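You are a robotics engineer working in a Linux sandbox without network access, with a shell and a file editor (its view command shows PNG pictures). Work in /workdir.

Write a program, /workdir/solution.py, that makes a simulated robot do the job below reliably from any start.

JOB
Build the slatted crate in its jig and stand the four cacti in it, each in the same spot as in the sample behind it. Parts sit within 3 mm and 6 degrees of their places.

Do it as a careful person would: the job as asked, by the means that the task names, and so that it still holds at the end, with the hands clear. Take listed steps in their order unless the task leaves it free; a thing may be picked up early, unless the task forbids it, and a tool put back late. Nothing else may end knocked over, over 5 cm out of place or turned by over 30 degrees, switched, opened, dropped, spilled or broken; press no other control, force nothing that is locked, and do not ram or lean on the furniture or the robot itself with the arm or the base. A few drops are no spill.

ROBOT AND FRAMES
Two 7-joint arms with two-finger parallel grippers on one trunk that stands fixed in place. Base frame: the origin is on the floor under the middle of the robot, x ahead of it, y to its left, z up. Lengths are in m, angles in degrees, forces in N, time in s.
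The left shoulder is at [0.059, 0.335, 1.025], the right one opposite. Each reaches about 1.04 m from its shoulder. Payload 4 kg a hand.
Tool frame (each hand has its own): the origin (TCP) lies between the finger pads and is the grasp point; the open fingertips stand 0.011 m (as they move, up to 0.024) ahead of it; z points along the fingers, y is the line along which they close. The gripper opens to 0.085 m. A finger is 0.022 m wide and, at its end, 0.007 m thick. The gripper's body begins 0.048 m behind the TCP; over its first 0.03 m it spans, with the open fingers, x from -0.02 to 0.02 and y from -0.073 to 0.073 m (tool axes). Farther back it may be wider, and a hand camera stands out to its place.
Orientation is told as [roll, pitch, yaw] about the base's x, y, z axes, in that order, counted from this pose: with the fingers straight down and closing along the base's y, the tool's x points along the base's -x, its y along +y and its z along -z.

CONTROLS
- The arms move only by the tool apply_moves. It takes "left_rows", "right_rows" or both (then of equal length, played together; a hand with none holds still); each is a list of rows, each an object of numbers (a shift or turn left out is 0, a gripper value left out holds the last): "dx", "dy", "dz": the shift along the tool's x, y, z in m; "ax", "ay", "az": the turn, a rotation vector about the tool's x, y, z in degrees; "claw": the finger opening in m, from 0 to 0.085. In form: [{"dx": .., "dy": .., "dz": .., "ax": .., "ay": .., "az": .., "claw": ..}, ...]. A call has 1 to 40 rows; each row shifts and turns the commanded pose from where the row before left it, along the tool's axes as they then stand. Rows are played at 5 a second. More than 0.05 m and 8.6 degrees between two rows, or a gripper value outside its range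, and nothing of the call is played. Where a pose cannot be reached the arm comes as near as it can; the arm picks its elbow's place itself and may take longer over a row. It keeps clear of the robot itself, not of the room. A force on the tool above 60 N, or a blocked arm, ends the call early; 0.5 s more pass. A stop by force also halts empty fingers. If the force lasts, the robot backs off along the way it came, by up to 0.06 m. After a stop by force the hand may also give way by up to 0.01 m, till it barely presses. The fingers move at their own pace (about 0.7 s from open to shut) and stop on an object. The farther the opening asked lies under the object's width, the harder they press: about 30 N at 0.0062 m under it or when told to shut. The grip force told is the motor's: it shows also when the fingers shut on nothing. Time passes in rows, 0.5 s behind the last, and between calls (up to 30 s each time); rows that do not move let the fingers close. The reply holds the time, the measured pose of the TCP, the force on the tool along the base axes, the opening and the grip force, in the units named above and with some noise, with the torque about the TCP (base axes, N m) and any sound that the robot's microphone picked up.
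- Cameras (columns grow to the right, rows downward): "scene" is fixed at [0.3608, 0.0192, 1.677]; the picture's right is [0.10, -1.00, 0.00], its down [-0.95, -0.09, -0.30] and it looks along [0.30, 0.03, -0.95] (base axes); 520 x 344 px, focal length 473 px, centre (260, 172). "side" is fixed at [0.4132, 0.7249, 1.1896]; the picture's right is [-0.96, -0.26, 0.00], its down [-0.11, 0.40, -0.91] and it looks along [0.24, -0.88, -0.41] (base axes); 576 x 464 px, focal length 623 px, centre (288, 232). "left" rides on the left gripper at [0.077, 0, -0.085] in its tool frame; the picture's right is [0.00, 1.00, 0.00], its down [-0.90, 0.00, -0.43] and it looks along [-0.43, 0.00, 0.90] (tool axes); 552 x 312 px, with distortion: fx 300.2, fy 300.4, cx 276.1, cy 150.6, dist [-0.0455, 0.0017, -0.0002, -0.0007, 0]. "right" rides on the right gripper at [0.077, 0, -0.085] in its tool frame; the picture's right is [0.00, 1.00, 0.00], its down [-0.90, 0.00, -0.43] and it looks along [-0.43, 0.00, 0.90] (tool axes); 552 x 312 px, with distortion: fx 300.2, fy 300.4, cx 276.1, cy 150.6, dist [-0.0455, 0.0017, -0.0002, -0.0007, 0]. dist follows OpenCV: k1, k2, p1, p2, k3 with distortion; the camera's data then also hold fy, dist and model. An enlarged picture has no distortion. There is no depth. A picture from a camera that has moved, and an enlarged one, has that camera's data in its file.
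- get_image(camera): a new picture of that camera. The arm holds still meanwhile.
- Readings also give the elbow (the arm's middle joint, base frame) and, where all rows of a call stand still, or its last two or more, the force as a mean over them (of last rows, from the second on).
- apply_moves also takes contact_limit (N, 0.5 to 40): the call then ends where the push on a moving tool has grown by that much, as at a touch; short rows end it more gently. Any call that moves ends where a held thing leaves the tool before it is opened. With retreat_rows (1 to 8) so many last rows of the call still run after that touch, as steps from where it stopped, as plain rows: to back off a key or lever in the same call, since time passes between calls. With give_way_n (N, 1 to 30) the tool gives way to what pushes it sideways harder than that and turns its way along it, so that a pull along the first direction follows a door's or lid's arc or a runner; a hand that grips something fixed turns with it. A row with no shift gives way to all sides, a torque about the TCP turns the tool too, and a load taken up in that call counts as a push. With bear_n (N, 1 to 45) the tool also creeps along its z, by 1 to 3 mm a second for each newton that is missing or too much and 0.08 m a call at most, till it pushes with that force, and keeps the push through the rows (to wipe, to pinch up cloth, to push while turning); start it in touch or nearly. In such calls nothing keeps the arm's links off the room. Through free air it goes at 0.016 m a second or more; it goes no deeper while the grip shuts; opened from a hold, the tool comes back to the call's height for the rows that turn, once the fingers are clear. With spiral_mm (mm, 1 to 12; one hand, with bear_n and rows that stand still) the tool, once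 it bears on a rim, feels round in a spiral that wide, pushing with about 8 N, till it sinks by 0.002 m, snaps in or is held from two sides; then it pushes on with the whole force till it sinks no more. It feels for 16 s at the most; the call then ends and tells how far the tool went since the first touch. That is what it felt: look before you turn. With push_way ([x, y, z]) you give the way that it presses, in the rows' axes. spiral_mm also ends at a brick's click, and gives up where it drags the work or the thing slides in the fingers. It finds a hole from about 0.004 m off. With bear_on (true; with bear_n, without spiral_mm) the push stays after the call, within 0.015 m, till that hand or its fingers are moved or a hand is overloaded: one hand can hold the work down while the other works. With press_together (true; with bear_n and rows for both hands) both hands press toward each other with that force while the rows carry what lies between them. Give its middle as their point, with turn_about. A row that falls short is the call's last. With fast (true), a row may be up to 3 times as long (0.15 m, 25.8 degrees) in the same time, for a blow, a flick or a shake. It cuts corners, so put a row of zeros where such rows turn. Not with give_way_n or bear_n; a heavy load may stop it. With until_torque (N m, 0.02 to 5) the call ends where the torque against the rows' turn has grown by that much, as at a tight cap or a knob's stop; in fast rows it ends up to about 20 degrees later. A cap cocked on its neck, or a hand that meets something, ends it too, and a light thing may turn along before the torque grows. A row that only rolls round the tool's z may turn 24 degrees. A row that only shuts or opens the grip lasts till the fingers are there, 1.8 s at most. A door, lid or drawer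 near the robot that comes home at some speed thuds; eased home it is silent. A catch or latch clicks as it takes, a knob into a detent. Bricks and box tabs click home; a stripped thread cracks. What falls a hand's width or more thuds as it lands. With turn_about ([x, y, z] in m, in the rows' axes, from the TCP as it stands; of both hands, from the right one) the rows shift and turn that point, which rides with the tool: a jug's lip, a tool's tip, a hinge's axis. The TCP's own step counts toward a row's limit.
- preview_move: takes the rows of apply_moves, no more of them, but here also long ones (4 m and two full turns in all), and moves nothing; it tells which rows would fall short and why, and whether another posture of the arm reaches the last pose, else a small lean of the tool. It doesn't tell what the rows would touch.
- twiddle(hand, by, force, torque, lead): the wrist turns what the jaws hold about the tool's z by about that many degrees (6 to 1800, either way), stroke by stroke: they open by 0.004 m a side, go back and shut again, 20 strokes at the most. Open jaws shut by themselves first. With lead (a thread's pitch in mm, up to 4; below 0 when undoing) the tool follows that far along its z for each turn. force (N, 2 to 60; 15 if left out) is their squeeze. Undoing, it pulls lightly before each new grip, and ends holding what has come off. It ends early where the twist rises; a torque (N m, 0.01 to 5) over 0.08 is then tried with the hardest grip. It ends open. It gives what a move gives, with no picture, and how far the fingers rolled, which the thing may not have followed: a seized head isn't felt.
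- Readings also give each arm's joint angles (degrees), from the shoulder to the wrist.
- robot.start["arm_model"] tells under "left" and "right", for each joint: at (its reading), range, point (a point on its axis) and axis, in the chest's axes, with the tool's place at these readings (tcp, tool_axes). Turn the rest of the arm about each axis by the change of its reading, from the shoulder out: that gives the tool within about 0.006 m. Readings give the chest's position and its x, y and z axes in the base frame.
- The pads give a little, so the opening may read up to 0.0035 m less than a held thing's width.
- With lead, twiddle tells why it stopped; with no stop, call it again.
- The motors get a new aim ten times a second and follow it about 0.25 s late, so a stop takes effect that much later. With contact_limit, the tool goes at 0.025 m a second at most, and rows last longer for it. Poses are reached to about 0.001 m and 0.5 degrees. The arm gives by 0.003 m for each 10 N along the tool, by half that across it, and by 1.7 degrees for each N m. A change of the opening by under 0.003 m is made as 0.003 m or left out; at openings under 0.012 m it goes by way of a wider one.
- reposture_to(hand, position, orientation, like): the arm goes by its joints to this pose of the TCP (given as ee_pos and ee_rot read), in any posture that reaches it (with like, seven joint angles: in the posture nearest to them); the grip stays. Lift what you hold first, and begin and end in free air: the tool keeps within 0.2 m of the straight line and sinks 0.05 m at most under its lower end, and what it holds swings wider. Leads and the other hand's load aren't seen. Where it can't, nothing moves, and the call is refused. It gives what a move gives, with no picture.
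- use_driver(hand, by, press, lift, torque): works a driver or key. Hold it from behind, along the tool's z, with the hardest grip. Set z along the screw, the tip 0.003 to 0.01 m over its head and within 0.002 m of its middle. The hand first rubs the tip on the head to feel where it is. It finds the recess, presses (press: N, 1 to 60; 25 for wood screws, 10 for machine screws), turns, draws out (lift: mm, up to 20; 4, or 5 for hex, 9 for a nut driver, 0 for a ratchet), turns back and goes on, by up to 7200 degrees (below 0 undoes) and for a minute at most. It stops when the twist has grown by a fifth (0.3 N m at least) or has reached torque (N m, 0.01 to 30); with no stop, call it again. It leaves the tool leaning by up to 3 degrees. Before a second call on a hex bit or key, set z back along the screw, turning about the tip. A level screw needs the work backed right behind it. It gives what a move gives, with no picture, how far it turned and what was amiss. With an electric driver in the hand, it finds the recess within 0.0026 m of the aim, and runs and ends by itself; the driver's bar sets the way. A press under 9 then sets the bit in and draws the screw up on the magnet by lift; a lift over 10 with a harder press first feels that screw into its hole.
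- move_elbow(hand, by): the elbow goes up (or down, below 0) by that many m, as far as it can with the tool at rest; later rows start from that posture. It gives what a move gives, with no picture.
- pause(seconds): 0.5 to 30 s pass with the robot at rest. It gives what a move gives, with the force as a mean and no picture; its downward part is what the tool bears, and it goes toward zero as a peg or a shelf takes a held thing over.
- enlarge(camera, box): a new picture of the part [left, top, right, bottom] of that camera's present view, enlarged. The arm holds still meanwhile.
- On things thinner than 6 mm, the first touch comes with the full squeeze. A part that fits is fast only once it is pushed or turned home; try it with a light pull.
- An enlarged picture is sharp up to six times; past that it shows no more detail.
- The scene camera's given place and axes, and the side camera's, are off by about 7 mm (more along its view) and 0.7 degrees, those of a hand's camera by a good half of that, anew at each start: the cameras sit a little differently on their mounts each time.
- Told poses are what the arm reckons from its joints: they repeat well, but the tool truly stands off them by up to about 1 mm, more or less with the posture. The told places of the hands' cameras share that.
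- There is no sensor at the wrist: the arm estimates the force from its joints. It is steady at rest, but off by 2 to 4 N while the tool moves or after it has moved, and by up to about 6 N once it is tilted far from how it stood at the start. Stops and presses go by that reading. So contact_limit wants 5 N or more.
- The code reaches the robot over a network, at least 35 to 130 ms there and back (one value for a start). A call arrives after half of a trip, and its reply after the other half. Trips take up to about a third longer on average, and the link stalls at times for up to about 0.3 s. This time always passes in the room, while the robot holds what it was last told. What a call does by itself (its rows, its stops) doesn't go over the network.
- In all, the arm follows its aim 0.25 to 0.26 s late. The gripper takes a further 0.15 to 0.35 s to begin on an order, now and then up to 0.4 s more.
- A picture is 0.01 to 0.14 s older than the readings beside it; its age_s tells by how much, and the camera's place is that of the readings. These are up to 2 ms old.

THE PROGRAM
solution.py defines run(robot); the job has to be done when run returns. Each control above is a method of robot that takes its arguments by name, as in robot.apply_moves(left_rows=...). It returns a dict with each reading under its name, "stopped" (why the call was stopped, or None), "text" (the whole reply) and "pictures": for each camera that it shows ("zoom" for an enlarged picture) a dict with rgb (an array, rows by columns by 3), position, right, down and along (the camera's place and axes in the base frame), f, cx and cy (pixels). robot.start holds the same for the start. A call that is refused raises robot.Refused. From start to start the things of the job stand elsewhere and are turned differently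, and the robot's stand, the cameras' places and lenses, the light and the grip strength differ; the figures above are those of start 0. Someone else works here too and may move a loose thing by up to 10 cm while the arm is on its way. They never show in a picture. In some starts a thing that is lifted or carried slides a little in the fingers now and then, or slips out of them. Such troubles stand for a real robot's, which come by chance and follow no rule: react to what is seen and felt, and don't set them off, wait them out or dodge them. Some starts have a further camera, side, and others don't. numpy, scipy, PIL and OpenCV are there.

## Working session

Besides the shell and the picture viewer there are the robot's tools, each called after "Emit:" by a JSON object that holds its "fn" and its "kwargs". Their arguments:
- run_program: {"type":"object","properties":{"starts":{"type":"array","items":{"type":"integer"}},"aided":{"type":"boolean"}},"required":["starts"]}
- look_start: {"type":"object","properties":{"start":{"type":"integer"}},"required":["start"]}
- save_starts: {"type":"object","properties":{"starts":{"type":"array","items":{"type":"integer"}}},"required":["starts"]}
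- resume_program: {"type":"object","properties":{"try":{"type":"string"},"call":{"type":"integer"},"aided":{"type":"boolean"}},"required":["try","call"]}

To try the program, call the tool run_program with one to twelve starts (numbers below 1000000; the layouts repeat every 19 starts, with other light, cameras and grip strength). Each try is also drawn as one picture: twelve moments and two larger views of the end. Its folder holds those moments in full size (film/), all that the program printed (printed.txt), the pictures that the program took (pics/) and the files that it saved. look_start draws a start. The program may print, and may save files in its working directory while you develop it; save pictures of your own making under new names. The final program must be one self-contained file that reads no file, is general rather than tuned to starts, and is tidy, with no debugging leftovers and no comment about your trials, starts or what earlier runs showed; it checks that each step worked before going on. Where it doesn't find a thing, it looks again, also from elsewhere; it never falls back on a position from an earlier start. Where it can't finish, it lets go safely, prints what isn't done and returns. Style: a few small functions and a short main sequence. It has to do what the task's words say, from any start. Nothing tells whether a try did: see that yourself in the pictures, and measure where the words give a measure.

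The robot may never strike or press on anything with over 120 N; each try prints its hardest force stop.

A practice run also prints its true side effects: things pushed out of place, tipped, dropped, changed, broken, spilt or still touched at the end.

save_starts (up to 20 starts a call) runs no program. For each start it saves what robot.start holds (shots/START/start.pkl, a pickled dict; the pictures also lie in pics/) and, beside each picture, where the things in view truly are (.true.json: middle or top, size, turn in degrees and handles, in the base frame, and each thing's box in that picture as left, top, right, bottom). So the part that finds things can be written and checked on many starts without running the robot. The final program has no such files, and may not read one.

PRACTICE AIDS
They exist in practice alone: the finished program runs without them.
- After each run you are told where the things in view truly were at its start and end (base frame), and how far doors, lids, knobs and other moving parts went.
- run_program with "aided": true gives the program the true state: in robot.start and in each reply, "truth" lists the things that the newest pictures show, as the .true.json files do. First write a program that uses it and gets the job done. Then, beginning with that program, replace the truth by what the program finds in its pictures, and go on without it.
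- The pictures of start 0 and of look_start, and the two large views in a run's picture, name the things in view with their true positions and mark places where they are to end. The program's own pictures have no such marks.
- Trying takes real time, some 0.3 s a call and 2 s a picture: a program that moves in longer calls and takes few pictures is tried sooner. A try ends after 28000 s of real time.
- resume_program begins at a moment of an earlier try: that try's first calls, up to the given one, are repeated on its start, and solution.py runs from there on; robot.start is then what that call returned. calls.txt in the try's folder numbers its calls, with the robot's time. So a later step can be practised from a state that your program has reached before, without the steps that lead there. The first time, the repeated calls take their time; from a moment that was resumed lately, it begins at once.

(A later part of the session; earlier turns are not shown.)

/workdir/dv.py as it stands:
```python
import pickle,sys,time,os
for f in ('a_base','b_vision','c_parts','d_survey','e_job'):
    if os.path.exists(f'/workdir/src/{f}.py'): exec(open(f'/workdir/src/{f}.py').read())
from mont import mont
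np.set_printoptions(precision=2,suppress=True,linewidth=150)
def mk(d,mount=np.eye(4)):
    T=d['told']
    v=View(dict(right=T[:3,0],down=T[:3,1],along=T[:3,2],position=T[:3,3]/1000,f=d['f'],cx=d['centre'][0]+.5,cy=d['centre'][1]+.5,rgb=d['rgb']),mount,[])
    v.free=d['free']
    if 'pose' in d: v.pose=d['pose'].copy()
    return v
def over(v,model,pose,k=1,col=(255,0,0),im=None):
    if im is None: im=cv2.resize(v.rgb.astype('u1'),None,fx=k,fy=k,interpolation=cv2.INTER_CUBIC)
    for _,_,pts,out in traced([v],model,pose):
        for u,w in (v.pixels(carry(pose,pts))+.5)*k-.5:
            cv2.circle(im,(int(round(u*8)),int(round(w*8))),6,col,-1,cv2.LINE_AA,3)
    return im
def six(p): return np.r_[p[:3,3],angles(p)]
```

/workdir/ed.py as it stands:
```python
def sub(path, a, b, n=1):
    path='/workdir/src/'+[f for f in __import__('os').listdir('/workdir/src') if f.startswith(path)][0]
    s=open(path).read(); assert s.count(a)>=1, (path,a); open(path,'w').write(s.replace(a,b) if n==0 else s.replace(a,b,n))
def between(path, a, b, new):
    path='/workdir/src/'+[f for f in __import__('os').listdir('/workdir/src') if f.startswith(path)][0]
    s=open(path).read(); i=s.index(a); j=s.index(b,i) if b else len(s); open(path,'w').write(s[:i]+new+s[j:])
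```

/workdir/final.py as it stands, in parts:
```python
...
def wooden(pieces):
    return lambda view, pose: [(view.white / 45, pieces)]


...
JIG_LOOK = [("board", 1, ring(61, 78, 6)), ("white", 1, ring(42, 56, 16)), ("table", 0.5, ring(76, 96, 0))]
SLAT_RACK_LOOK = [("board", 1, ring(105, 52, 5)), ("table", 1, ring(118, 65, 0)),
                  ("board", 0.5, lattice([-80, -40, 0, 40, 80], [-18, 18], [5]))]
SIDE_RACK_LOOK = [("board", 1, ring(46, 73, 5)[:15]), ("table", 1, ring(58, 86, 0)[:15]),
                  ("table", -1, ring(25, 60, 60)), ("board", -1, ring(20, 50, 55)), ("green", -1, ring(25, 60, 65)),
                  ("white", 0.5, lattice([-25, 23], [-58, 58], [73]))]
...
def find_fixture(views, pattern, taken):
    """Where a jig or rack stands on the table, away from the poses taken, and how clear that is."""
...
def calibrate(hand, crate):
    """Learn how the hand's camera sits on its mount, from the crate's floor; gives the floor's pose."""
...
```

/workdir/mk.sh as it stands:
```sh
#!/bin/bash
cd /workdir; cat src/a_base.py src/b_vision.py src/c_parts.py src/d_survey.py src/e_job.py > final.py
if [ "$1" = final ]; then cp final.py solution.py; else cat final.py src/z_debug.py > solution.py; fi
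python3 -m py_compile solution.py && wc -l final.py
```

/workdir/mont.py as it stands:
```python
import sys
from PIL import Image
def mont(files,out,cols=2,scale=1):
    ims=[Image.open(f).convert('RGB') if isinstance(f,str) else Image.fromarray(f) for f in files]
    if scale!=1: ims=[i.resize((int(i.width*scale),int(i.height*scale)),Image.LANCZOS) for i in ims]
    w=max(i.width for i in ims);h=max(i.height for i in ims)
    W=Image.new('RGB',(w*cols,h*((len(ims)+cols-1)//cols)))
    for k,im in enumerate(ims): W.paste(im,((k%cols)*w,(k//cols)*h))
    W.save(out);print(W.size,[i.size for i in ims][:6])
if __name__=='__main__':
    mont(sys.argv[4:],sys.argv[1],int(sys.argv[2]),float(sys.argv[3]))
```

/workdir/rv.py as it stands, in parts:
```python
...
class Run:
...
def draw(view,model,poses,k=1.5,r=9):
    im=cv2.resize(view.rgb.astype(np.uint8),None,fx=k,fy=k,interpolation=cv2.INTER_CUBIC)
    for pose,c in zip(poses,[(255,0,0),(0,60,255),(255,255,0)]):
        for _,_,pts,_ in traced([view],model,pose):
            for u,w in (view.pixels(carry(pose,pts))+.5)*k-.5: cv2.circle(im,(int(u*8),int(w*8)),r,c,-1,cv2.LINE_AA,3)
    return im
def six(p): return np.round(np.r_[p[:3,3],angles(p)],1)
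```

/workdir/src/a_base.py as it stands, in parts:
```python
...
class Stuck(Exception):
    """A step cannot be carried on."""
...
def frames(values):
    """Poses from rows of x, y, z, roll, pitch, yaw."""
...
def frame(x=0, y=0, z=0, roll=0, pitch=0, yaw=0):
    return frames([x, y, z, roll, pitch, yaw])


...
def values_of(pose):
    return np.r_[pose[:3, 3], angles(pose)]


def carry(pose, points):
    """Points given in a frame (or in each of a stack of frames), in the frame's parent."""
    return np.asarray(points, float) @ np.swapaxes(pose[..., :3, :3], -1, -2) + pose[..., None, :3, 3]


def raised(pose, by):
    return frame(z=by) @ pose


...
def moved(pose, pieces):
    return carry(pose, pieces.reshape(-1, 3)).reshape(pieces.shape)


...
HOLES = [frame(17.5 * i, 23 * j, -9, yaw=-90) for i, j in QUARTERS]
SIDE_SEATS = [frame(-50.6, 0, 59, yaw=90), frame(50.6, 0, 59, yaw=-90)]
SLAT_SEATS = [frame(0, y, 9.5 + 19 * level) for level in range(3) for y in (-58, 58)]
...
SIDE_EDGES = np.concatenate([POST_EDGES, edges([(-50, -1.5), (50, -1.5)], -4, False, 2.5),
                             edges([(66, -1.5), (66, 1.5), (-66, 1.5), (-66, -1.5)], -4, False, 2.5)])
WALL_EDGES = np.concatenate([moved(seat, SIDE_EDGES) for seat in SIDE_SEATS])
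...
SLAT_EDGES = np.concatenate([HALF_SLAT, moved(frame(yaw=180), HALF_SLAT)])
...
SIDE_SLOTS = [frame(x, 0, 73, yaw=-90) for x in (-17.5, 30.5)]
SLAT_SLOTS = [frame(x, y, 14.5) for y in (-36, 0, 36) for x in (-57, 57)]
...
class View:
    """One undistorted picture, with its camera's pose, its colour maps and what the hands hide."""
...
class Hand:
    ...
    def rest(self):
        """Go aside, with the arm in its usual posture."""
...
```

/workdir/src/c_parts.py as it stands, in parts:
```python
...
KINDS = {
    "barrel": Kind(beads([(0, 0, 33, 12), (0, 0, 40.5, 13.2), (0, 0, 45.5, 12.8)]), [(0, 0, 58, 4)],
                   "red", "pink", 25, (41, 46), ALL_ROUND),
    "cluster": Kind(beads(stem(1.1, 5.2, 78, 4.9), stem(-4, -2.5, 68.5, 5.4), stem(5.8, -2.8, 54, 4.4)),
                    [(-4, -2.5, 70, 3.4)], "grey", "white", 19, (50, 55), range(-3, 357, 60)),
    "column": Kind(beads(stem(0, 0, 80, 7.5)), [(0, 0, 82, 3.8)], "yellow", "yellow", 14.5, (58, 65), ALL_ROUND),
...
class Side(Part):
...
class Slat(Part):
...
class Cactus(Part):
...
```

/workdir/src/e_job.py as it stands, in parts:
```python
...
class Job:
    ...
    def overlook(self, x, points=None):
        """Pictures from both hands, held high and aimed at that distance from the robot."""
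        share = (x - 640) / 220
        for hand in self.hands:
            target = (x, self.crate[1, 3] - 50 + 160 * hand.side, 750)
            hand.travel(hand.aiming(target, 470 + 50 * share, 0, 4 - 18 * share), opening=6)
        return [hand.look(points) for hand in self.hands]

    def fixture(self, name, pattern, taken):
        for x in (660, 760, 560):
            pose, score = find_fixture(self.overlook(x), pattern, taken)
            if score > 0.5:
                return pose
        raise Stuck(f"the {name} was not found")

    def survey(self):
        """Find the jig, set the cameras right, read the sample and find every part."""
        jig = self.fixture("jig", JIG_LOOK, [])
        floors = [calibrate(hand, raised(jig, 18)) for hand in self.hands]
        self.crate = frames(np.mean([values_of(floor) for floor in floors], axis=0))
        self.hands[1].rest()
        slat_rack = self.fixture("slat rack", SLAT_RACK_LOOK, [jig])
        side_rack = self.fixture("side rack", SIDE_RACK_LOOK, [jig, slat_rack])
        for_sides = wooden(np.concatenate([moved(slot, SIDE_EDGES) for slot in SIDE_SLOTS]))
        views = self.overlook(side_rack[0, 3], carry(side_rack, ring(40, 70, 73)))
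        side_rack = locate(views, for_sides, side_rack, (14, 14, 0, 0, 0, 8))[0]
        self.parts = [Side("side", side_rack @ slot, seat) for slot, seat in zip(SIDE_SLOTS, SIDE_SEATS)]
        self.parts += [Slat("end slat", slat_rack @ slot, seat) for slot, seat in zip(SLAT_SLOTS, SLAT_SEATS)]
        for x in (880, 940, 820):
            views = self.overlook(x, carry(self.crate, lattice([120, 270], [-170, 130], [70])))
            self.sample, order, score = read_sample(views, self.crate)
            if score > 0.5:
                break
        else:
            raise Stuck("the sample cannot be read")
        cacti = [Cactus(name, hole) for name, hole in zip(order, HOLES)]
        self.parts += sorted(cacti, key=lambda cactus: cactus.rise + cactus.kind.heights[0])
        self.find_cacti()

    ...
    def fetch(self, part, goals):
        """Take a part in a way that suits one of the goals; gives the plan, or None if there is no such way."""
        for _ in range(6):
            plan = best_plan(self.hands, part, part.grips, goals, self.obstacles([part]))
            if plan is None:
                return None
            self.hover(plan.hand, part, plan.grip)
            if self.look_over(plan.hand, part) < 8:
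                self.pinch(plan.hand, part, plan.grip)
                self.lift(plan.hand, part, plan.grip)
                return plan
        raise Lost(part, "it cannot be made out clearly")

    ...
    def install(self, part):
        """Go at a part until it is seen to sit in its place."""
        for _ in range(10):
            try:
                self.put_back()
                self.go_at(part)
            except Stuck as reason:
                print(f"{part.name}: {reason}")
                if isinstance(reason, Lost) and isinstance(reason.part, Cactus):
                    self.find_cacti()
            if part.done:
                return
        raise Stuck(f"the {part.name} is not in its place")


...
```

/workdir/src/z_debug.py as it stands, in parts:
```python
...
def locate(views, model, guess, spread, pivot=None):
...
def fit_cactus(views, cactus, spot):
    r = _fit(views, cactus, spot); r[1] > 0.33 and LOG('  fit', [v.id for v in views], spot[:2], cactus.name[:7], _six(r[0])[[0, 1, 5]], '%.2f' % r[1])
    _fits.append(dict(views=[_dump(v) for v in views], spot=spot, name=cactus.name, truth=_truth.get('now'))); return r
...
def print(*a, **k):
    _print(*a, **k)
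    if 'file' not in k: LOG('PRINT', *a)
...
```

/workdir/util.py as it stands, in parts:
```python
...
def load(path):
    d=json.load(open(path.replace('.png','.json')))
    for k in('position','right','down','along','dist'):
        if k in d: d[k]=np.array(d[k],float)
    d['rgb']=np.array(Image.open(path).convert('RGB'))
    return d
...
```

```bash
cd /workdir; grep -v "  fit" runs/018_start7/log.txt | cut -c1-200 | sed -n '8,50p'; cat runs/018_start14/log.txt; ls runs/018_start7/film
```

```text
  149 plan side 0.9 right [  -0.    5. -270.] [  0.    5.  -90.2] 3 [627.8 -39.1 806.9] 0.0s
  169   L1 look_ov [119] side d [-1.7 -2.2 -0.2  0.  -0.2 -0.3] 0.93 [ 732.4 -233.3  802.8    0.    -0.2  -90.4] true [ 727. -235.  769.] top 803 yaw -90.0 tilt 0
  173   #121 apply r 8 [ 732.2 -231.7  804.8] F [-2.2, 1.9, -1.0] w 14.4 g 0.1   
  174   #122 apply r  [ 732.6 -231.7  805. ] F [-0.5, 1.9, -1.0] w 3.0 g 28.9   
  195   L2 sight [131] marks d [ 0.2  0.2 -0.   0.   0.  -0.3] 0.84  
  195   L3 sight [132] marks d [ 0.1 -0.6  0.  -0.   0.   0.2] 0.28  
  195   L4 measure [131, 132] side d [-0.7  0.9  0.1 -0.1 -0.1 -0.4] 0.88 [629.2 -39.  825.2   0.2   0.1  89.5] true [634. -40. 792.] top 826 yaw 90.0 tilt 1
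  198   #134 apply r 7 [627.  -40.9 812.2] F [-2.1, 2.8, 1.6] w 3.0 g 29.1   
  200   #135 apply r 7 [627.4 -40.7 808.9] F [-0.7, 2.8, 1.8] w 3.0 g 28.4 stopped in row 8 (right hand): the force on the tool changed by as much as was asked; the commanded pose now lies on the row'
  202   #136 apply r  [627.4 -40.6 808.9] F [-0.7, 2.9, 1.3] w 12.9 g 0.0   
  203   L5 sight [138] marks d [-0.3 -0.2 -0.   0.   0.  -0.2] 0.77  
  203   L6 sight [139] marks d [ 0.2 -0.6  0.  -0.   0.   0.5] 0.32  
  203   L7 inspect [138, 139] side d [ 0.2 -0.1 -1.1  0.5 -0.2  0.1] 0.84 [628.5 -39.2 805.9   0.5  -0.3  89.8] true [634. -40. 773.] top 807 yaw 90.0 tilt 0
  203   L8 inspect [138, 139] side d [ 0.2 -0.1 -1.1  0.5 -0.2  0.1] 0.84 [628.5 -39.2 805.9   0.5  -0.3  89.8] true [634. -40. 773.] top 807 yaw 90.0 tilt 0
  203 plan side 3.1 right [  0.  20. -90.] [  0.   20.  -90.2] 3 [729.  -39.4 806.9] 0.0s
  215   L9 look_ov [145] side d [-0.9 -0.5  0.3  0.   0.1 -0.3] 0.99 [ 782.1 -234.2  803.3    0.     0.1  -90.4] true [ 775. -235.  769.] top 803 yaw -90.0 tilt 0
  220   #147 apply r 8 [ 782.1 -239.2  804.3] F [-1.1, 3.9, 1.5] w 12.9 g 0.1   
  221   #148 apply r  [ 781.7 -239.   804.6] F [-2.3, 4.5, 1.6] w 3.0 g 28.9   
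  229   #152 apply r  [ 752.6 -134.2  932.5] F [-2.8, 2.7, 1.7] w 0.0 g 27.4 stopped in row 4 (right hand): the held thing left the tool; the commanded pose is now the measured one heard: thud | stopp
  229 PRINT side: it slipped out of the fingers
  229 plan side 2.9 right [  0.   20.1 -90.3] [  0.   20.  -90.2] 3 [729.  -39.4 806.9] 0.0s
  233   L10 look_ov [156] side d [-3.7  9.3  0.   0.   0.  -0.1] 0.33 [ 791.4 -230.6  803.3    0.     0.1  -90.4] true [ 712. -180.  744.] top 752 yaw -88.0 tilt 90
  233 PRINT side: it is not where it was seen
  233 plan side 2.9 right [  0.   20.1 -90.3] [  0.   20.  -90.2] 3 [729.  -39.4 806.9] 0.0s
  235   L11 look_ov [158] side d [-3.5  9.1  0.   0.   0.  -0.4] 0.29 [ 791.2 -230.7  803.3    0.     0.1  -90.7] true [ 712. -180.  744.] top 752 yaw -88.0 tilt 90
  235 PRINT side: it is not where it was seen
  235 plan side 2.9 right [  0.   20.1 -90.3] [  0.   20.  -90.2] 3 [729.  -39.4 806.9] 0.0s
  236   L12 look_ov [160] side d [-3.   9.3  0.  -0.  -0.   0. ] 0.31 [ 791.4 -231.3  803.3    0.     0.1  -90.3] true [ 712. -180.  744.] top 752 yaw -88.0 tilt 90
  236 PRINT side: it is not where it was seen
  236 plan side 2.9 right [  0.   20.1 -90.3] [  0.   20.  -90.2] 3 [729.  -39.4 806.9] 0.0s
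  237   L13 look_ov [162] side d [-3.   9.3  0.   0.   0.  -0.1] 0.31 [ 791.4 -231.3  803.3    0.     0.1  -90.5] true [ 712. -180.  744.] top 752 yaw -88.0 tilt 90
  237 PRINT side: it is not where it was seen
  237 plan side 2.9 right [  0.   20.1 -90.3] [  0.   20.  -90.2] 3 [729.  -39.4 806.9] 0.0s
  238   L14 look_ov [164] side d [-3.6  9.2  0.   0.   0.  -0. ] 0.28 [ 791.3 -230.7  803.3    0.     0.1  -90.4] true [ 712. -180.  744.] top 752 yaw -88.0 tilt 90
  238 PRINT side: it is not where it was seen
  238 plan side 2.9 right [  0.   20.1 -90.3] [  0.   20.  -90.2] 3 [729.  -39.4 806.9] 0.0s
  240   L15 look_ov [166] side d [-3.4  9.   0.   0.   0.  -0.1] 0.28 [ 791.1 -230.8  803.3    0.     0.1  -90.5] true [ 712. -180.  744.] top 752 yaw -88.0 tilt 90
  240 PRINT side: it is not where it was seen
  240 plan side 2.9 right [  0.   20.1 -90.3] [  0.   20.  -90.2] 3 [729.  -39.4 806.9] 0.0s
  241   L16 look_ov [168] side d [-3.4  9.1  0.   0.   0.  -0.1] 0.29 [ 791.2 -230.8  803.3    0.     0.1  -90.5] true [ 712. -180.  744.] top 752 yaw -88.0 tilt 90
  241 PRINT side: it is not where it was seen
  241 plan side 2.9 right [  0.   20.1 -90.3] [  0.   20.  -90.2] 3 [729.  -39.4 806.9] 0.0s
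  242   L17 look_ov [170] side d [-3.6  9.4  0.  -0.   0.   0.2] 0.34 [ 791.6 -230.7  803.3    0.     0.1  -90.1] true [ 712. -180.  744.] top 752 yaw -88.0 tilt 90
    8 find_fixture [672.   6. 730.   0.   0.   0.] 0.8234217929117607
   28 calibrate [678.3  10.4 748.1   0.   -0.   -0.2]
   54 calibrate [678.4  10.2 747.8   0.   -0.    0.1]
   71 find_fixture [686. 198. 730.   0.   0.   0.] 0.7461174934142918
   73 find_fixture [ 746. -182.  730.    0.    0.    0.] 0.44224660056408005
   80 find_fixture [ 752. -182.  730.    0.    0.    0.] 0.4845865298641111
   88 find_fixture [764. 384. 730.   0.   0.   0.] 0.4176413298104749
   88 PRINT Not done: the side rack was not found
   95 real time 73
00_0s.png
01_25s.png
02_44s.png
03_62s.png
04_79s.png
05_95s.png
06_107s.png
07_133s.png
08_156s.png
09_186s.png
10_220s.png
11_249s.png
```

View /workdir/runs/018_start7/film.png

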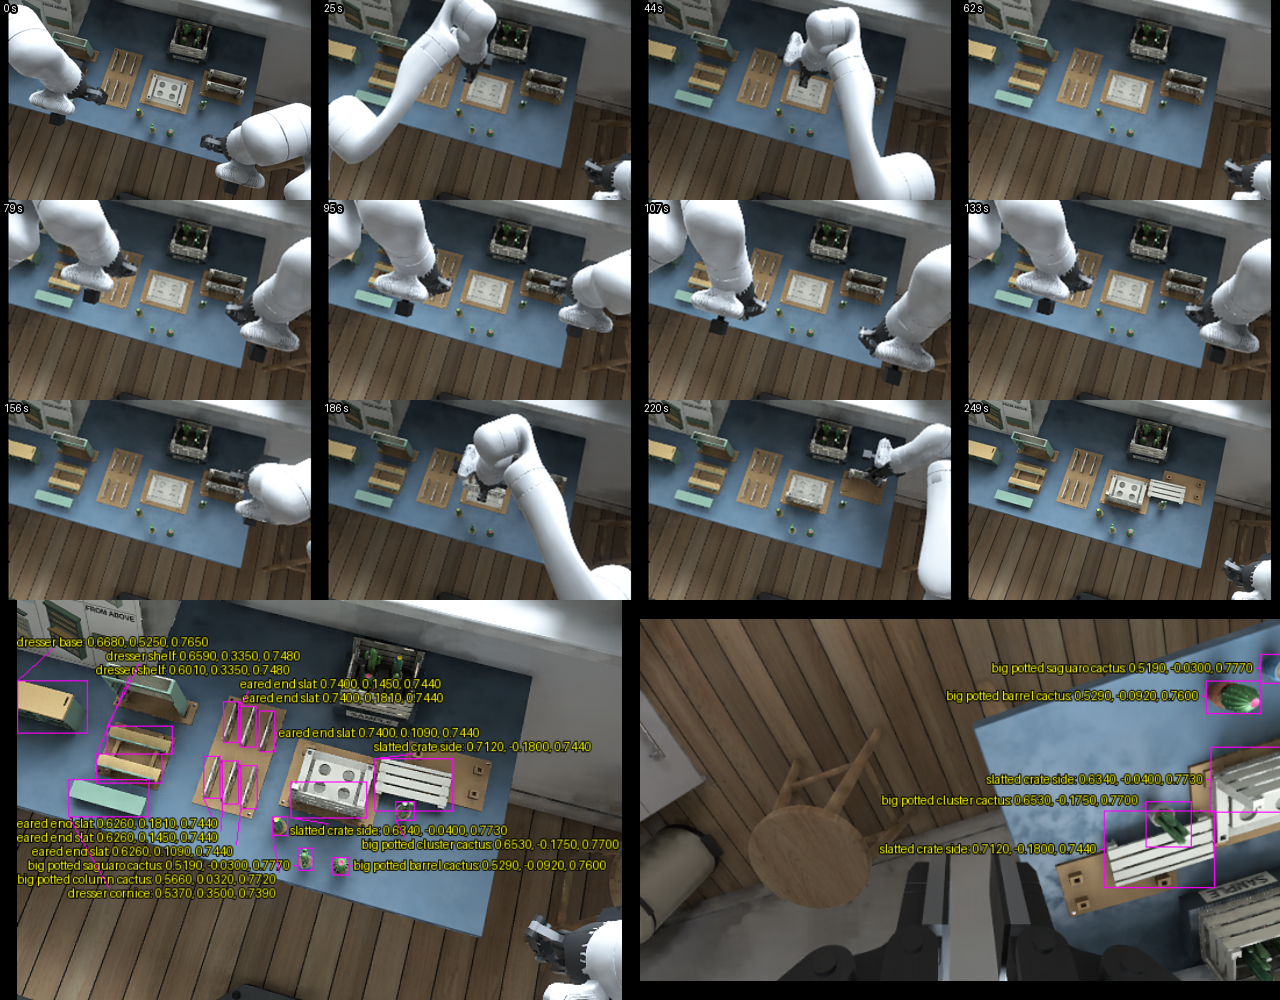

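```bash
cd /workdir; python3 - <<'E'
from ed import *
between('e','    def fixture(self','        for x in (880, 940, 820):','''    def find_crate(self):
        """Find the jig, and set the cameras right by the floor that lies in it."""
        for x in (660, 760, 560):
            jig, score = find_fixture(self.overlook(x), JIG_LOOK, [])
            if score > 0.5:
                floors = [calibrate(hand, raised(jig, 18)) for hand in self.hands]
                self.hands[1].rest()
                return frames(np.mean([values_of(floor) for floor in floors], axis=0))
        raise Stuck("the jig was not found")

    def find_rack(self, name, pattern, pieces, slots):
        """The poses of the parts that stand in a rack."""
        pieces, taken = np.concatenate([moved(slot, pieces) for slot in slots]), [self.crate]
        for x in (660, 760, 560, 700):
            rack, _ = find_fixture(self.overlook(x), pattern, taken)
            views = self.overlook(rack[0, 3], carry(rack, pieces[:, 0]))
            rack, score = locate(views, wooden(pieces), rack, (14, 14, 0, 0, 0, 8))
            if score > 0.45:
                return [rack @ slot for slot in slots]
        raise Stuck(f"the {name} were not found")

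    def survey(self):
        """Find the crate's floor, read the sample and find every part."""
        self.crate = self.find_crate()
        slats = self.find_rack("end slats", SLAT_RACK_LOOK, SLAT_EDGES, SLAT_SLOTS)
        sides = self.find_rack("sides", SIDE_RACK_LOOK, SIDE_EDGES, SIDE_SLOTS)
        self.parts = [Side("side", *poses) for poses in zip(sides, SIDE_SEATS)]
        self.parts += [Slat("end slat", *poses) for poses in zip(slats, SLAT_SEATS)]
''')
sub('e','''        for _ in range(10):
            try:''','''        for _ in range(6):
            try:''')
E
./mk.sh
```

```text
1072 final.py
```

Emit:
{"fn": "run_program", "kwargs": {"starts": [14,3,2,8], "aided": true}}

```text
start 14: the program ran to its end; ended at 848 s after 505 calls; force stops 0; side effects: none; picture: runs/019_start14/film.png
truly, at the start (base frame, m): slatted crate side middle [0.726, -0.185, 0.769], turned -90.0 degrees; slatted crate side middle [0.774, -0.185, 0.769], turned -90.0 degrees; eared end slat middle [0.626, 0.231, 0.744], turned -90.0 degrees; eared end slat middle [0.626, 0.195, 0.744], turned -90.0 degrees; eared end slat middle [0.626, 0.159, 0.744], turned -90.0 degrees; eared end slat middle [0.74, 0.231, 0.744], turned -90.0 degrees; eared end slat middle [0.74, 0.195, 0.744], turned -90.0 degrees; eared end slat middle [0.74, 0.159, 0.744], turned -90.0 degrees; big potted barrel cactus middle [0.683, -0.199, 0.76], turned -130.0 degrees; big potted cluster cactus middle [0.687, -0.108, 0.77], turned 166.0 degrees; big potted saguaro cactus middle [0.765, -0.073, 0.777], turned -170.0 degrees; big potted column cactus middle [0.555, 0.095, 0.772], turned 87.0 degrees; dresser cornice middle [0.537, 0.4, 0.739], turned -90.0 degrees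; dresser shelf middle [0.601, 0.385, 0.748], turned -90.0 degrees; dresser shelf middle [0.659, 0.385, 0.748], turned -90.0 degrees; plate rack middle [0.74, 0.385, 0.787], turned -90.0 degrees
truly, at the end (base frame, m): slatted crate side middle [0.634, 0.01, 0.773], turned 90.0 degrees; slatted crate side middle [0.722, 0.01, 0.773], turned -90.0 degrees; eared end slat middle [0.678, -0.048, 0.795], turned -90.0 degrees; eared end slat middle [0.678, -0.048, 0.776], turned -90.0 degrees; eared end slat middle [0.678, -0.047, 0.757], turned -90.0 degrees; eared end slat middle [0.679, 0.069, 0.795], turned -90.0 degrees; eared end slat middle [0.679, 0.068, 0.776], turned -90.0 degrees; eared end slat middle [0.679, 0.068, 0.757], turned -90.0 degrees; big potted barrel cactus middle [0.662, 0.033, 0.769], turned -141.0 degrees; big potted cluster cactus middle [0.659, -0.013, 0.779], turned 120.0 degrees; big potted saguaro cactus middle [0.695, 0.033, 0.786], turned -179.0 degrees; big potted column cactus middle [0.696, -0.013, 0.781], turned 92.0 degrees; dresser cornice middle [0.537, 0.4, 0.739], turned -90.0 degrees; dresser shelf middle [0.601, 0.385, 0.748], turned -90.0 degrees; dresser shelf middle [0.659, 0.385, 0.748], turned -90.0 degrees; plate rack middle [0.74, 0.385, 0.787], turned -90.0 degrees

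start 3: the program ran to its end; ended at 1126 s after 679 calls; force stops 0; side effects: none; picture: runs/019_start3/film.png
truly, at the start (base frame, m): slatted crate side middle [0.727, -0.135, 0.769], turned -90.0 degrees; slatted crate side middle [0.775, -0.135, 0.769], turned -90.0 degrees; eared end slat middle [0.626, 0.281, 0.744], turned -90.0 degrees; eared end slat middle [0.626, 0.245, 0.744], turned -90.0 degrees; eared end slat middle [0.626, 0.209, 0.744], turned -90.0 degrees; eared end slat middle [0.74, 0.281, 0.744], turned -90.0 degrees; eared end slat middle [0.74, 0.245, 0.744], turned -90.0 degrees; eared end slat middle [0.74, 0.209, 0.744], turned -90.0 degrees; big potted barrel cactus middle [0.529, -0.147, 0.76], turned -141.0 degrees; big potted cluster cactus middle [0.644, -0.049, 0.77], turned -152.0 degrees; big potted saguaro cactus middle [0.528, 0.032, 0.777], turned -56.0 degrees; big potted column cactus middle [0.521, 0.162, 0.772], turned -138.0 degrees; dresser shelf middle [0.601, 0.435, 0.748], turned -90.0 degrees; dresser cornice middle [0.537, 0.45, 0.739], turned -90.0 degrees; dresser shelf middle [0.659, 0.435, 0.748], turned -90.0 degrees; plate rack middle [0.74, 0.435, 0.787], turned -90.0 degrees
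truly, at the end (base frame, m): slatted crate side middle [0.634, 0.061, 0.773], turned 90.0 degrees; slatted crate side middle [0.722, 0.061, 0.773], turned -90.0 degrees; eared end slat middle [0.678, 0.002, 0.795], turned -90.0 degrees; eared end slat middle [0.679, 0.003, 0.776], turned -90.0 degrees; eared end slat middle [0.679, 0.002, 0.757], turned -90.0 degrees; eared end slat middle [0.679, 0.118, 0.795], turned -90.0 degrees; eared end slat middle [0.678, 0.119, 0.776], turned -90.0 degrees; eared end slat middle [0.679, 0.119, 0.757], turned -90.0 degrees; big potted barrel cactus middle [0.661, 0.084, 0.769], turned 127.0 degrees; big potted cluster cactus middle [0.696, 0.084, 0.779], turned -58.0 degrees; big potted saguaro cactus middle [0.661, 0.037, 0.786], turned -32.0 degrees; big potted column cactus middle [0.695, 0.037, 0.781], turned -128.0 degrees; dresser cornice middle [0.537, 0.45, 0.739], turned -90.0 degrees; dresser shelf middle [0.601, 0.435, 0.748], turned -90.0 degrees; dresser shelf middle [0.659, 0.435, 0.748], turned -90.0 degrees; plate rack middle [0.74, 0.435, 0.787], turned -90.0 degrees
side: it will not go in

start 2: the program ran to its end; ended at 109 s after 86 calls; force stops 0; side effects: none; picture: runs/019_start2/film.png
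truly, at the start (base frame, m): slatted crate side middle [0.726, -0.185, 0.769], turned -90.0 degrees; slatted crate side middle [0.774, -0.185, 0.769], turned -90.0 degrees; eared end slat middle [0.626, 0.231, 0.744], turned -90.0 degrees; eared end slat middle [0.626, 0.195, 0.744], turned -90.0 degrees; eared end slat middle [0.626, 0.159, 0.744], turned -90.0 degrees; eared end slat middle [0.74, 0.231, 0.744], turned -90.0 degrees; eared end slat middle [0.74, 0.195, 0.744], turned -90.0 degrees; eared end slat middle [0.74, 0.159, 0.744], turned -90.0 degrees; big potted barrel cactus middle [0.522, -0.072, 0.76], turned -165.0 degrees; big potted cluster cactus middle [0.744, 0.125, 0.77], turned -147.0 degrees; big potted saguaro cactus middle [0.869, -0.12, 0.777], turned -65.0 degrees; big potted column cactus middle [0.623, -0.227, 0.772], turned 62.0 degrees; crate floor middle [0.678, 0.01, 0.742], turned -90.0 degrees; dresser cornice middle [0.537, 0.4, 0.739], turned -90.0 degrees; dresser shelf middle [0.601, 0.385, 0.748], turned -90.0 degrees; dresser shelf middle [0.659, 0.385, 0.748], turned -90.0 degrees
truly, at the end (base frame, m): slatted crate side middle [0.726, -0.185, 0.769], turned -90.0 degrees; slatted crate side middle [0.774, -0.185, 0.769], turned -90.0 degrees; eared end slat middle [0.626, 0.231, 0.744], turned -90.0 degrees; eared end slat middle [0.626, 0.195, 0.744], turned -90.0 degrees; eared end slat middle [0.626, 0.159, 0.744], turned -90.0 degrees; eared end slat middle [0.74, 0.231, 0.744], turned -90.0 degrees; eared end slat middle [0.74, 0.195, 0.744], turned -90.0 degrees; eared end slat middle [0.74, 0.159, 0.744], turned -90.0 degrees; big potted barrel cactus middle [0.522, -0.072, 0.76], turned -165.0 degrees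; big potted cluster cactus middle [0.744, 0.125, 0.77], turned -147.0 degrees; big potted saguaro cactus middle [0.869, -0.12, 0.777], turned -65.0 degrees; big potted column cactus middle [0.623, -0.227, 0.772], turned 62.0 degrees; dresser cornice middle [0.537, 0.4, 0.739], turned -90.0 degrees; dresser shelf middle [0.601, 0.385, 0.748], turned -90.0 degrees; dresser shelf middle [0.659, 0.385, 0.748], turned -90.0 degrees; plate rack middle [0.74, 0.385, 0.787], turned -90.0 degrees
Not done: the end slats were not found

start 8: the program ran to its end; ended at 873 s after 501 calls; force stops 0; side effects: none; picture: runs/019_start8/film.png
truly, at the start (base frame, m): slatted crate side middle [0.726, -0.185, 0.769], turned -90.0 degrees; slatted crate side middle [0.774, -0.185, 0.769], turned -90.0 degrees; eared end slat middle [0.626, 0.231, 0.744], turned -90.0 degrees; eared end slat middle [0.626, 0.195, 0.744], turned -90.0 degrees; eared end slat middle [0.626, 0.159, 0.744], turned -90.0 degrees; eared end slat middle [0.74, 0.231, 0.744], turned -90.0 degrees; eared end slat middle [0.74, 0.195, 0.744], turned -90.0 degrees; eared end slat middle [0.74, 0.159, 0.744], turned -90.0 degrees; big potted barrel cactus middle [0.635, -0.131, 0.76], turned -179.0 degrees; big potted cluster cactus middle [0.617, 0.126, 0.77], turned -68.0 degrees; big potted saguaro cactus middle [0.533, 0.009, 0.777], turned 163.0 degrees; big potted column cactus middle [0.572, -0.192, 0.772], turned 77.0 degrees; dresser cornice middle [0.537, 0.4, 0.739], turned -90.0 degrees; dresser shelf middle [0.601, 0.385, 0.748], turned -90.0 degrees; dresser shelf middle [0.659, 0.385, 0.748], turned -90.0 degrees; plate rack middle [0.74, 0.385, 0.787], turned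 -90.0 degrees
truly, at the end (base frame, m): slatted crate side middle [0.635, 0.01, 0.773], turned 90.0 degrees; slatted crate side middle [0.723, 0.01, 0.773], turned -90.0 degrees; eared end slat middle [0.678, -0.047, 0.795], turned -90.0 degrees; eared end slat middle [0.678, -0.047, 0.776], turned -90.0 degrees; eared end slat middle [0.679, -0.047, 0.757], turned -90.0 degrees; eared end slat middle [0.679, 0.069, 0.795], turned -90.0 degrees; eared end slat middle [0.679, 0.069, 0.776], turned -90.0 degrees; eared end slat middle [0.679, 0.069, 0.757], turned -90.0 degrees; big potted barrel cactus middle [0.662, 0.032, 0.769], turned -168.0 degrees; big potted cluster cactus middle [0.661, -0.013, 0.779], turned -94.0 degrees; big potted saguaro cactus middle [0.697, 0.033, 0.786], turned 150.0 degrees; big potted column cactus middle [0.695, -0.013, 0.781], turned -9.0 degrees; dresser cornice middle [0.537, 0.4, 0.739], turned -90.0 degrees; dresser shelf middle [0.601, 0.385, 0.748], turned -90.0 degrees; dresser shelf middle [0.659, 0.385, 0.748], turned -90.0 degrees; plate rack middle [0.74, 0.385, 0.787], turned -90.0 degrees
```

```bash
cd /workdir; for s in 14 3 2 8; do echo == $s; grep -E "read_sample|find_fix|find_ra|PRINT|MOVED|real time|REFUSED" runs/019_start$s/log.txt | cut -c1-170; done; grep read_sample runs/015_start3/log.txt
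```

```text
== 14
    8 find_fixture [672.   8. 730.   0.   0.   0.] 0.8272430560805579
   71 find_fixture [686. 198. 730.   0.   0.   0.] 0.742825831879269
   74   L0 find_ra [41, 42] marks d [-2.7 -4.4 -0.  -0.  -0.  -0.6] 0.45  
   81 find_fixture [686. 198. 730.   0.   0.   0.] 0.792452639160734
   87   L1 find_ra [57, 58] marks d [-2.3 -4.3 -0.  -0.   0.  -0.6] 0.46  
   90 find_fixture [ 748. -184.  730.    0.    0.    0.] 0.41195848272323154
   97   L2 find_ra [69, 70] marks d [-0.8 -2.3  0.  -0.  -0.  -0.5] 0.57  
  104 read_sample [884.3 -93.7 761.    0.    0.  -18. ] ('saguaro', 'column', 'barrel', 'cluster') 0.6895179663446139
  848 real time 974
== 3
    8 find_fixture [678.  68. 730.   0.   0.   0.] 0.8019578110991101
   73 find_fixture [686. 246. 730.   0.   0.   0.] 0.7798604447281722
   76   L0 find_ra [41, 42] marks d [-3.4 -1.3  0.   0.  -0.  -0.4] 0.45  
   79 find_fixture [ 748. -138.  730.    0.    0.    0.] 0.6416979865072239
   86   L1 find_ra [53, 54] marks d [-0.6  2.7 -0.  -0.  -0.  -0.5] 0.70  
   93 read_sample [866.3  85.  761.    0.    0.  -21. ] ('cluster', 'column', 'barrel', 'saguaro') 0.7750981651020773
  275 PRINT side: it will not go in
 1126 real time 1310
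== 2
    7 find_fixture [676.  14. 730.   0.   0.   0.] 0.8215200877550876
   69 find_fixture [682. 198. 730.   0.   0.   0.] 0.724931412325664
   72   L0 find_ra [41, 42] marks d [ 2.1 -4.5 -0.  -0.  -0.  -0.3] 0.43  
   78 find_fixture [682. 198. 730.   0.   0.   0.] 0.7747917466994487
   84   L1 find_ra [57, 58] marks d [ 3.5 -4.2 -0.  -0.  -0.  -0.3] 0.43  
   91 find_fixture [684. 202. 730.   0.   0.   0.] 0.6271228979708572
   97   L2 find_ra [73, 74] marks d [ 0.2 -8.2 -0.  -0.   0.  -0.3] 0.44  
  100 find_fixture [682. 198. 730.   0.   0.   0.] 0.7498072429136796
  102   L3 find_ra [81, 82] marks d [ 3.8 -4.1 -0.  -0.   0.  -0.3] 0.44  
  102 PRINT Not done: the end slats were not found
  109 real time 90
== 8
    8 find_fixture [680.  12. 730.   0.   0.   0.] 0.8122040323235771
   71 find_fixture [684. 198. 730.   0.   0.   0.] 0.7160900049588896
   74   L0 find_ra [41, 42] marks d [ 0.8 -3.6  0.  -0.   0.  -0.3] 0.64  
   76 find_fixture [ 746. -182.  730.    0.    0.    0.] 0.6309852321246507
   83   L1 find_ra [53, 54] marks d [ 4.3 -3.7  0.  -0.  -0.  -0.3] 0.83  
   90 read_sample [876.7 132.1 761.    0.    0.   -9. ] ('saguaro', 'column', 'barrel', 'cluster') 0.7289786288288959
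  269 MOVED big potted cluster cactus [544. -91. 821.] [543. -91. 770.] tilt 0
  873 real time 984
   90 read_sample [868.5  83.  761.    0.    0.  -21. ] ('cluster', 'column', 'barrel', 'saguaro') 0.7721301779677772
```

View /workdir/runs/019_start3/film.png

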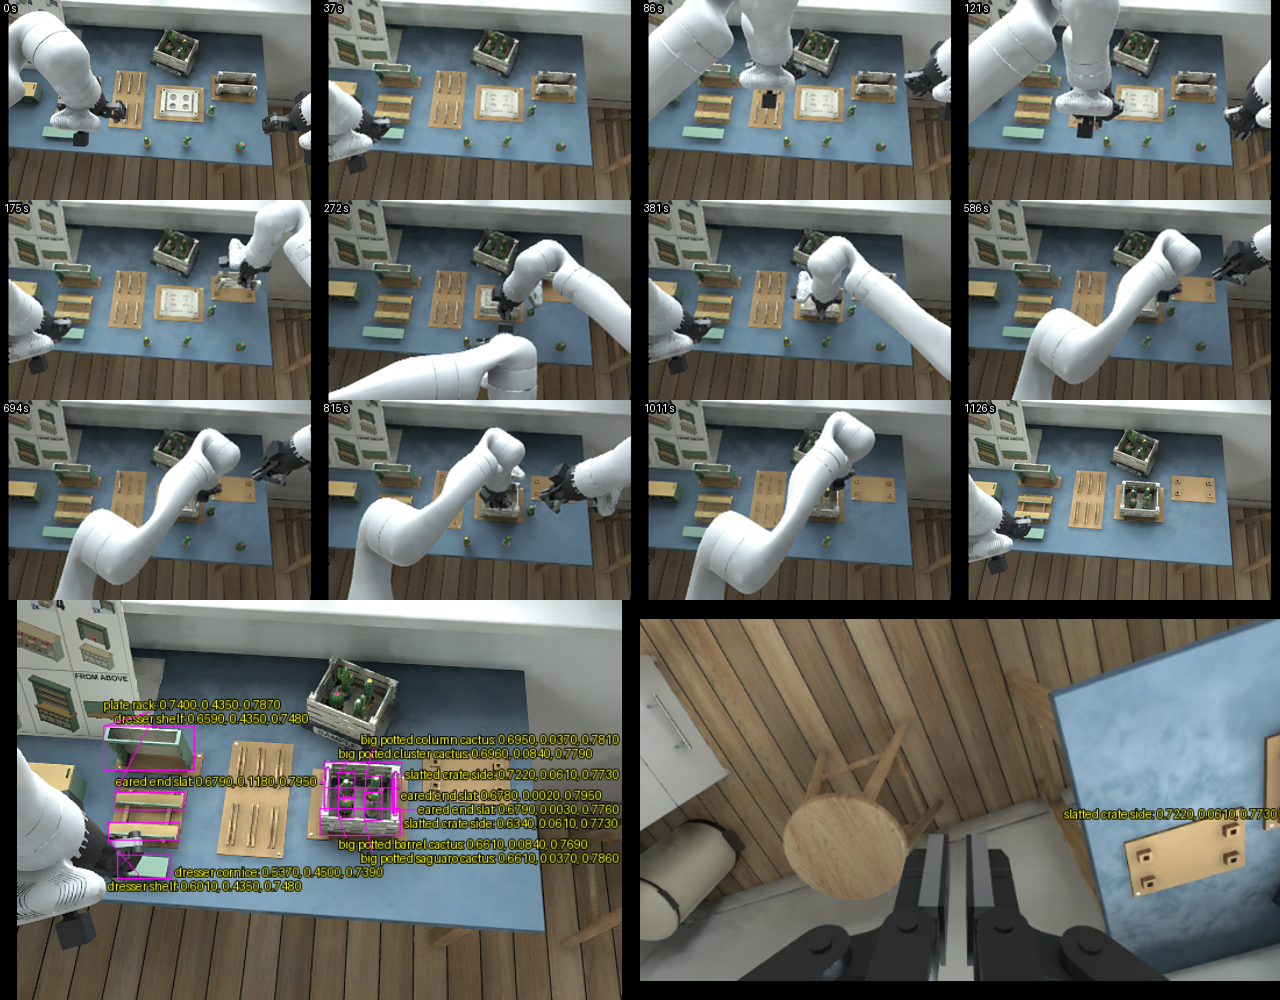

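```bash
cd /workdir; cat > sm.py <<'E'
# sample pictures (the two enlargements taken just before read_sample) and the last inspection, per run
import sys,re
from rv import *
from mont import mont
ims=[]
for n in sys.argv[1:]:
    r=Run(n); ids=sorted(r.Z); last=max(v['id'] for R in r.rec[:6] for v in R['views'] if R['name']=='marks' and R['spread'][0]==14)
    k=ids.index(last)
    ims+=[np.array(Image.open(r.Z[i]).convert('RGB')) for i in (ids[k+1],ids[k+2],ids[-2],ids[-1])]
mont(ims,'v/a.png',4,0.85)
E
python3 sm.py 019:3 019:14 019:8
```

```text
(1876, 801) [(469, 267), (469, 267), (469, 267), (469, 267), (469, 267), (469, 267)]
```

View /workdir/v/a.png

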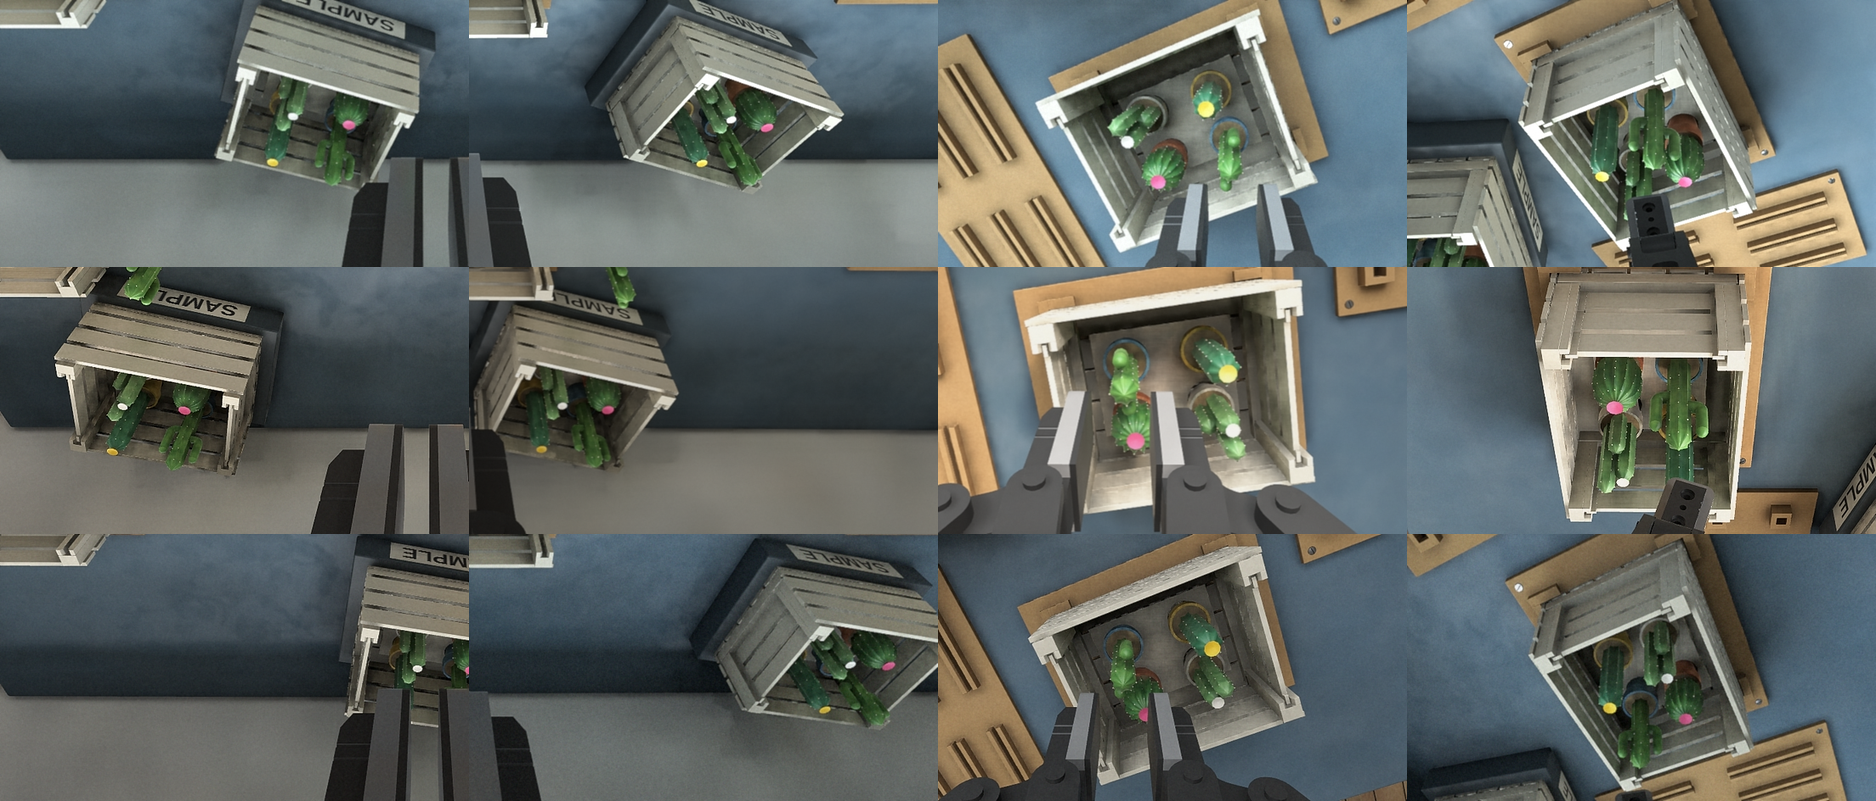

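```bash
cd /workdir; ls runs/019_start3/pics | grep zoom | head -4; cat runs/019_start3/pics/$(ls runs/019_start3/pics | grep 'zoom.*json' | head -1); echo; cat >> rv.py <<'E'
import json
def raw(r,i,ref):
    """view of zoom id i, taken by the same hand as the recorded view ref (k: 0 left, 1 right)"""
    v,k=ref; J=json.load(open(r.Z[i][:-4]+'.json')); J['rgb']=np.array(Image.open(r.Z[i]).convert('RGB'))
    o=View(J,inv(v['told'])@v['pose'],[]); cam=inv(v['hands'][0][0])@v['told']
    o=View(J,inv(v['told'])@v['pose'],[(o.told@inv(cam),6)]); o.id=i; return o
def sample_views(r):
    ids=sorted(r.Z); R=[R for R in r.rec[:6] if R['name']=='marks' and R['spread'][0]==14][-1]
    k=ids.index(R['views'][1]['id'])
    return [raw(r,ids[k+1+j],(R['views'][j],j)) for j in (0,1)]
E
cat > t27.py <<'E'
from rv import *
from mont import mont
import time,re
ims=[]
TOP=np.concatenate([WALL_EDGES]+[moved(s,SLAT_EDGES) for s in SLAT_SEATS[4:]])
for n in sys.argv[1:]:
    r=Run(n); vs=sample_views(r)
    l=[l for l in open(r.d+'/log.txt') if 'read_sample' in l][0]; a=[float(x) for x in re.search(r'\[(.*?)\]',l).group(1).split()]
    g=frame(a[0],a[1],770,yaw=a[5]); p,s=locate(vs,wooden(TOP),g,(8,8,3,0,0,6))
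    print(n,six(g),six(p),'%.2f'%s)
    t=time.time();S=[];Y=[];fits=[]
    for h in HOLES:
        row=[fit_cactus(vs,Cactus(k,None),(p@h)[:3,3]) for k in KINDS]; fits.append(row)
        S.append([x[1] for x in row]); Y.append([six(inv(p@h)@x[0])[[0,1,5]] for x in row])
    S=np.array(S); print(np.round(S,2)); 
    sc=sorted(((S[range(4),list(o)].sum(),o) for o in itertools.permutations(range(4))),reverse=True)
    print([list(KINDS)[i] for i in sc[0][1]],'%.2f margin %.2f'%(sc[0][0],sc[0][0]-sc[1][0]),[Y[i][j] for i,j in enumerate(sc[0][1])],'%.0fs'%(time.time()-t))
    ims+=[draw(v,wooden(TOP),[p],1,6) for v in vs]
mont(ims,'v/a.png',4,0.85)
E
python3 t27.py 019:3 019:14 019:8 018:7 015:16 015:3
```

```text
008_zoom.json
008_zoom.png
009_zoom.json
009_zoom.png
{"position": [0.4731, 0.1089, 1.1862], "right": [-0.0017, 1.0, 0.0044], "down": [0.9188, -0.0003, 0.3949], "along": [0.3949, 0.0047, -0.9186], "f": 283.5, "cx": 275.3, "cy": 151.7, "age_s": 0.027}
019:3 [866.3  85.  770.    0.    0.  -21. ] [864.   82.2 769.3  -0.    0.  -21.9] 0.65
[[0.21 0.32 0.29 0.57]
 [0.19 0.43 0.48 0.34]
 [0.44 0.24 0.16 0.26]
 [0.22 0.6  0.25 0.45]]
['saguaro', 'column', 'barrel', 'cluster'] 2.08 margin 0.39 [array([-0.3, -1.4,  5. ]), array([ -0.7,  -0.2, 112.5]), array([ -1.3,  -0.3, 110.6]), array([-1. , -0.1, 11.4])] 9s
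019:14 [884.3 -93.7 770.    0.    0.  -18. ] [881.3 -93.2 772.1  -0.    0.  -15.8] 0.49
[[0.18 0.34 0.22 0.59]
 [0.22 0.42 0.45 0.31]
 [0.34 0.3  0.13 0.13]
 [0.2  0.41 0.23 0.31]]
['saguaro', 'column', 'barrel', 'cluster'] 1.79 margin 0.22 [array([ 1. , -3. , -2.8]), array([  0.6,  -3.4, 103.5]), array([  1.1,  -0.5, 106. ]), array([-0.8, -2.6, -0.6])] 9s
019:8 [876.7 132.1 770.    0.    0.   -9. ] [875.3 128.5 770.5  -0.   -0.  -11.4] 0.53
[[0.21 0.32 0.26 0.54]
 [0.2  0.39 0.36 0.33]
 [0.39 0.29 0.15 0.11]
 [0.18 0.51 0.22 0.4 ]]
['saguaro', 'column', 'barrel', 'cluster'] 1.81 margin 0.26 [array([ 0.2, -4.2,  0.5]), array([ -0.2,  -3.5, 105.4]), array([-1.8, -2.8, 99.3]), array([  1.5,  -5.5, -18.3])] 8s
018:7 [884.5 -75.2 770.    0.    0.    3. ] [880.9 -74.5 769.2  -0.    0.    1.3] 0.63
[[0.18 0.3  0.27 0.61]
 [0.25 0.43 0.54 0.3 ]
 [0.34 0.31 0.12 0.21]
 [0.2  0.58 0.17 0.28]]
['saguaro', 'column', 'barrel', 'cluster'] 2.07 margin 0.40 [array([ 0.1, -0.5,  0.9]), array([-0. , -0.1, 88.4]), array([ 0.6,  1.1, 88.5]), array([ 0.5, -0.1,  2.1])] 9s
015:16 [831.9 107.9 770.    0.    0.    6. ] [832.6 105.9 767.1   0.   -0.    4.6] 0.81
[[0.21 0.33 0.27 0.55]
 [0.25 0.42 0.53 0.31]
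 [0.43 0.34 0.15 0.1 ]
 [0.22 0.68 0.2  0.32]]
['saguaro', 'column', 'barrel', 'cluster'] 2.19 margin 0.50 [array([-0.6,  0.1,  1. ]), array([ 0.1,  0.1, 84.3]), array([-0.6, -0. , 88. ]), array([-0.7, -0.1, -1.5])] 10s
015:3 [868.5  83.  770.    0.    0.  -21. ] [865.7  83.  769.1  -0.    0.  -21.9] 0.68
[[0.2  0.31 0.29 0.54]
 [0.19 0.43 0.49 0.31]
 [0.43 0.3  0.17 0.26]
 [0.22 0.59 0.25 0.44]]
['saguaro', 'column', 'barrel', 'cluster'] 2.05 margin 0.37 [array([-0.8, -1. ,  8.4]), array([ -0.8,   0.7, 112.6]), array([ -0.8,  -0.5, 110.1]), array([-0.7,  0.4, 14.3])] 10s
(1876, 801) [(469, 267), (469, 267), (469, 267), (469, 267), (469, 267), (469, 267)]
```

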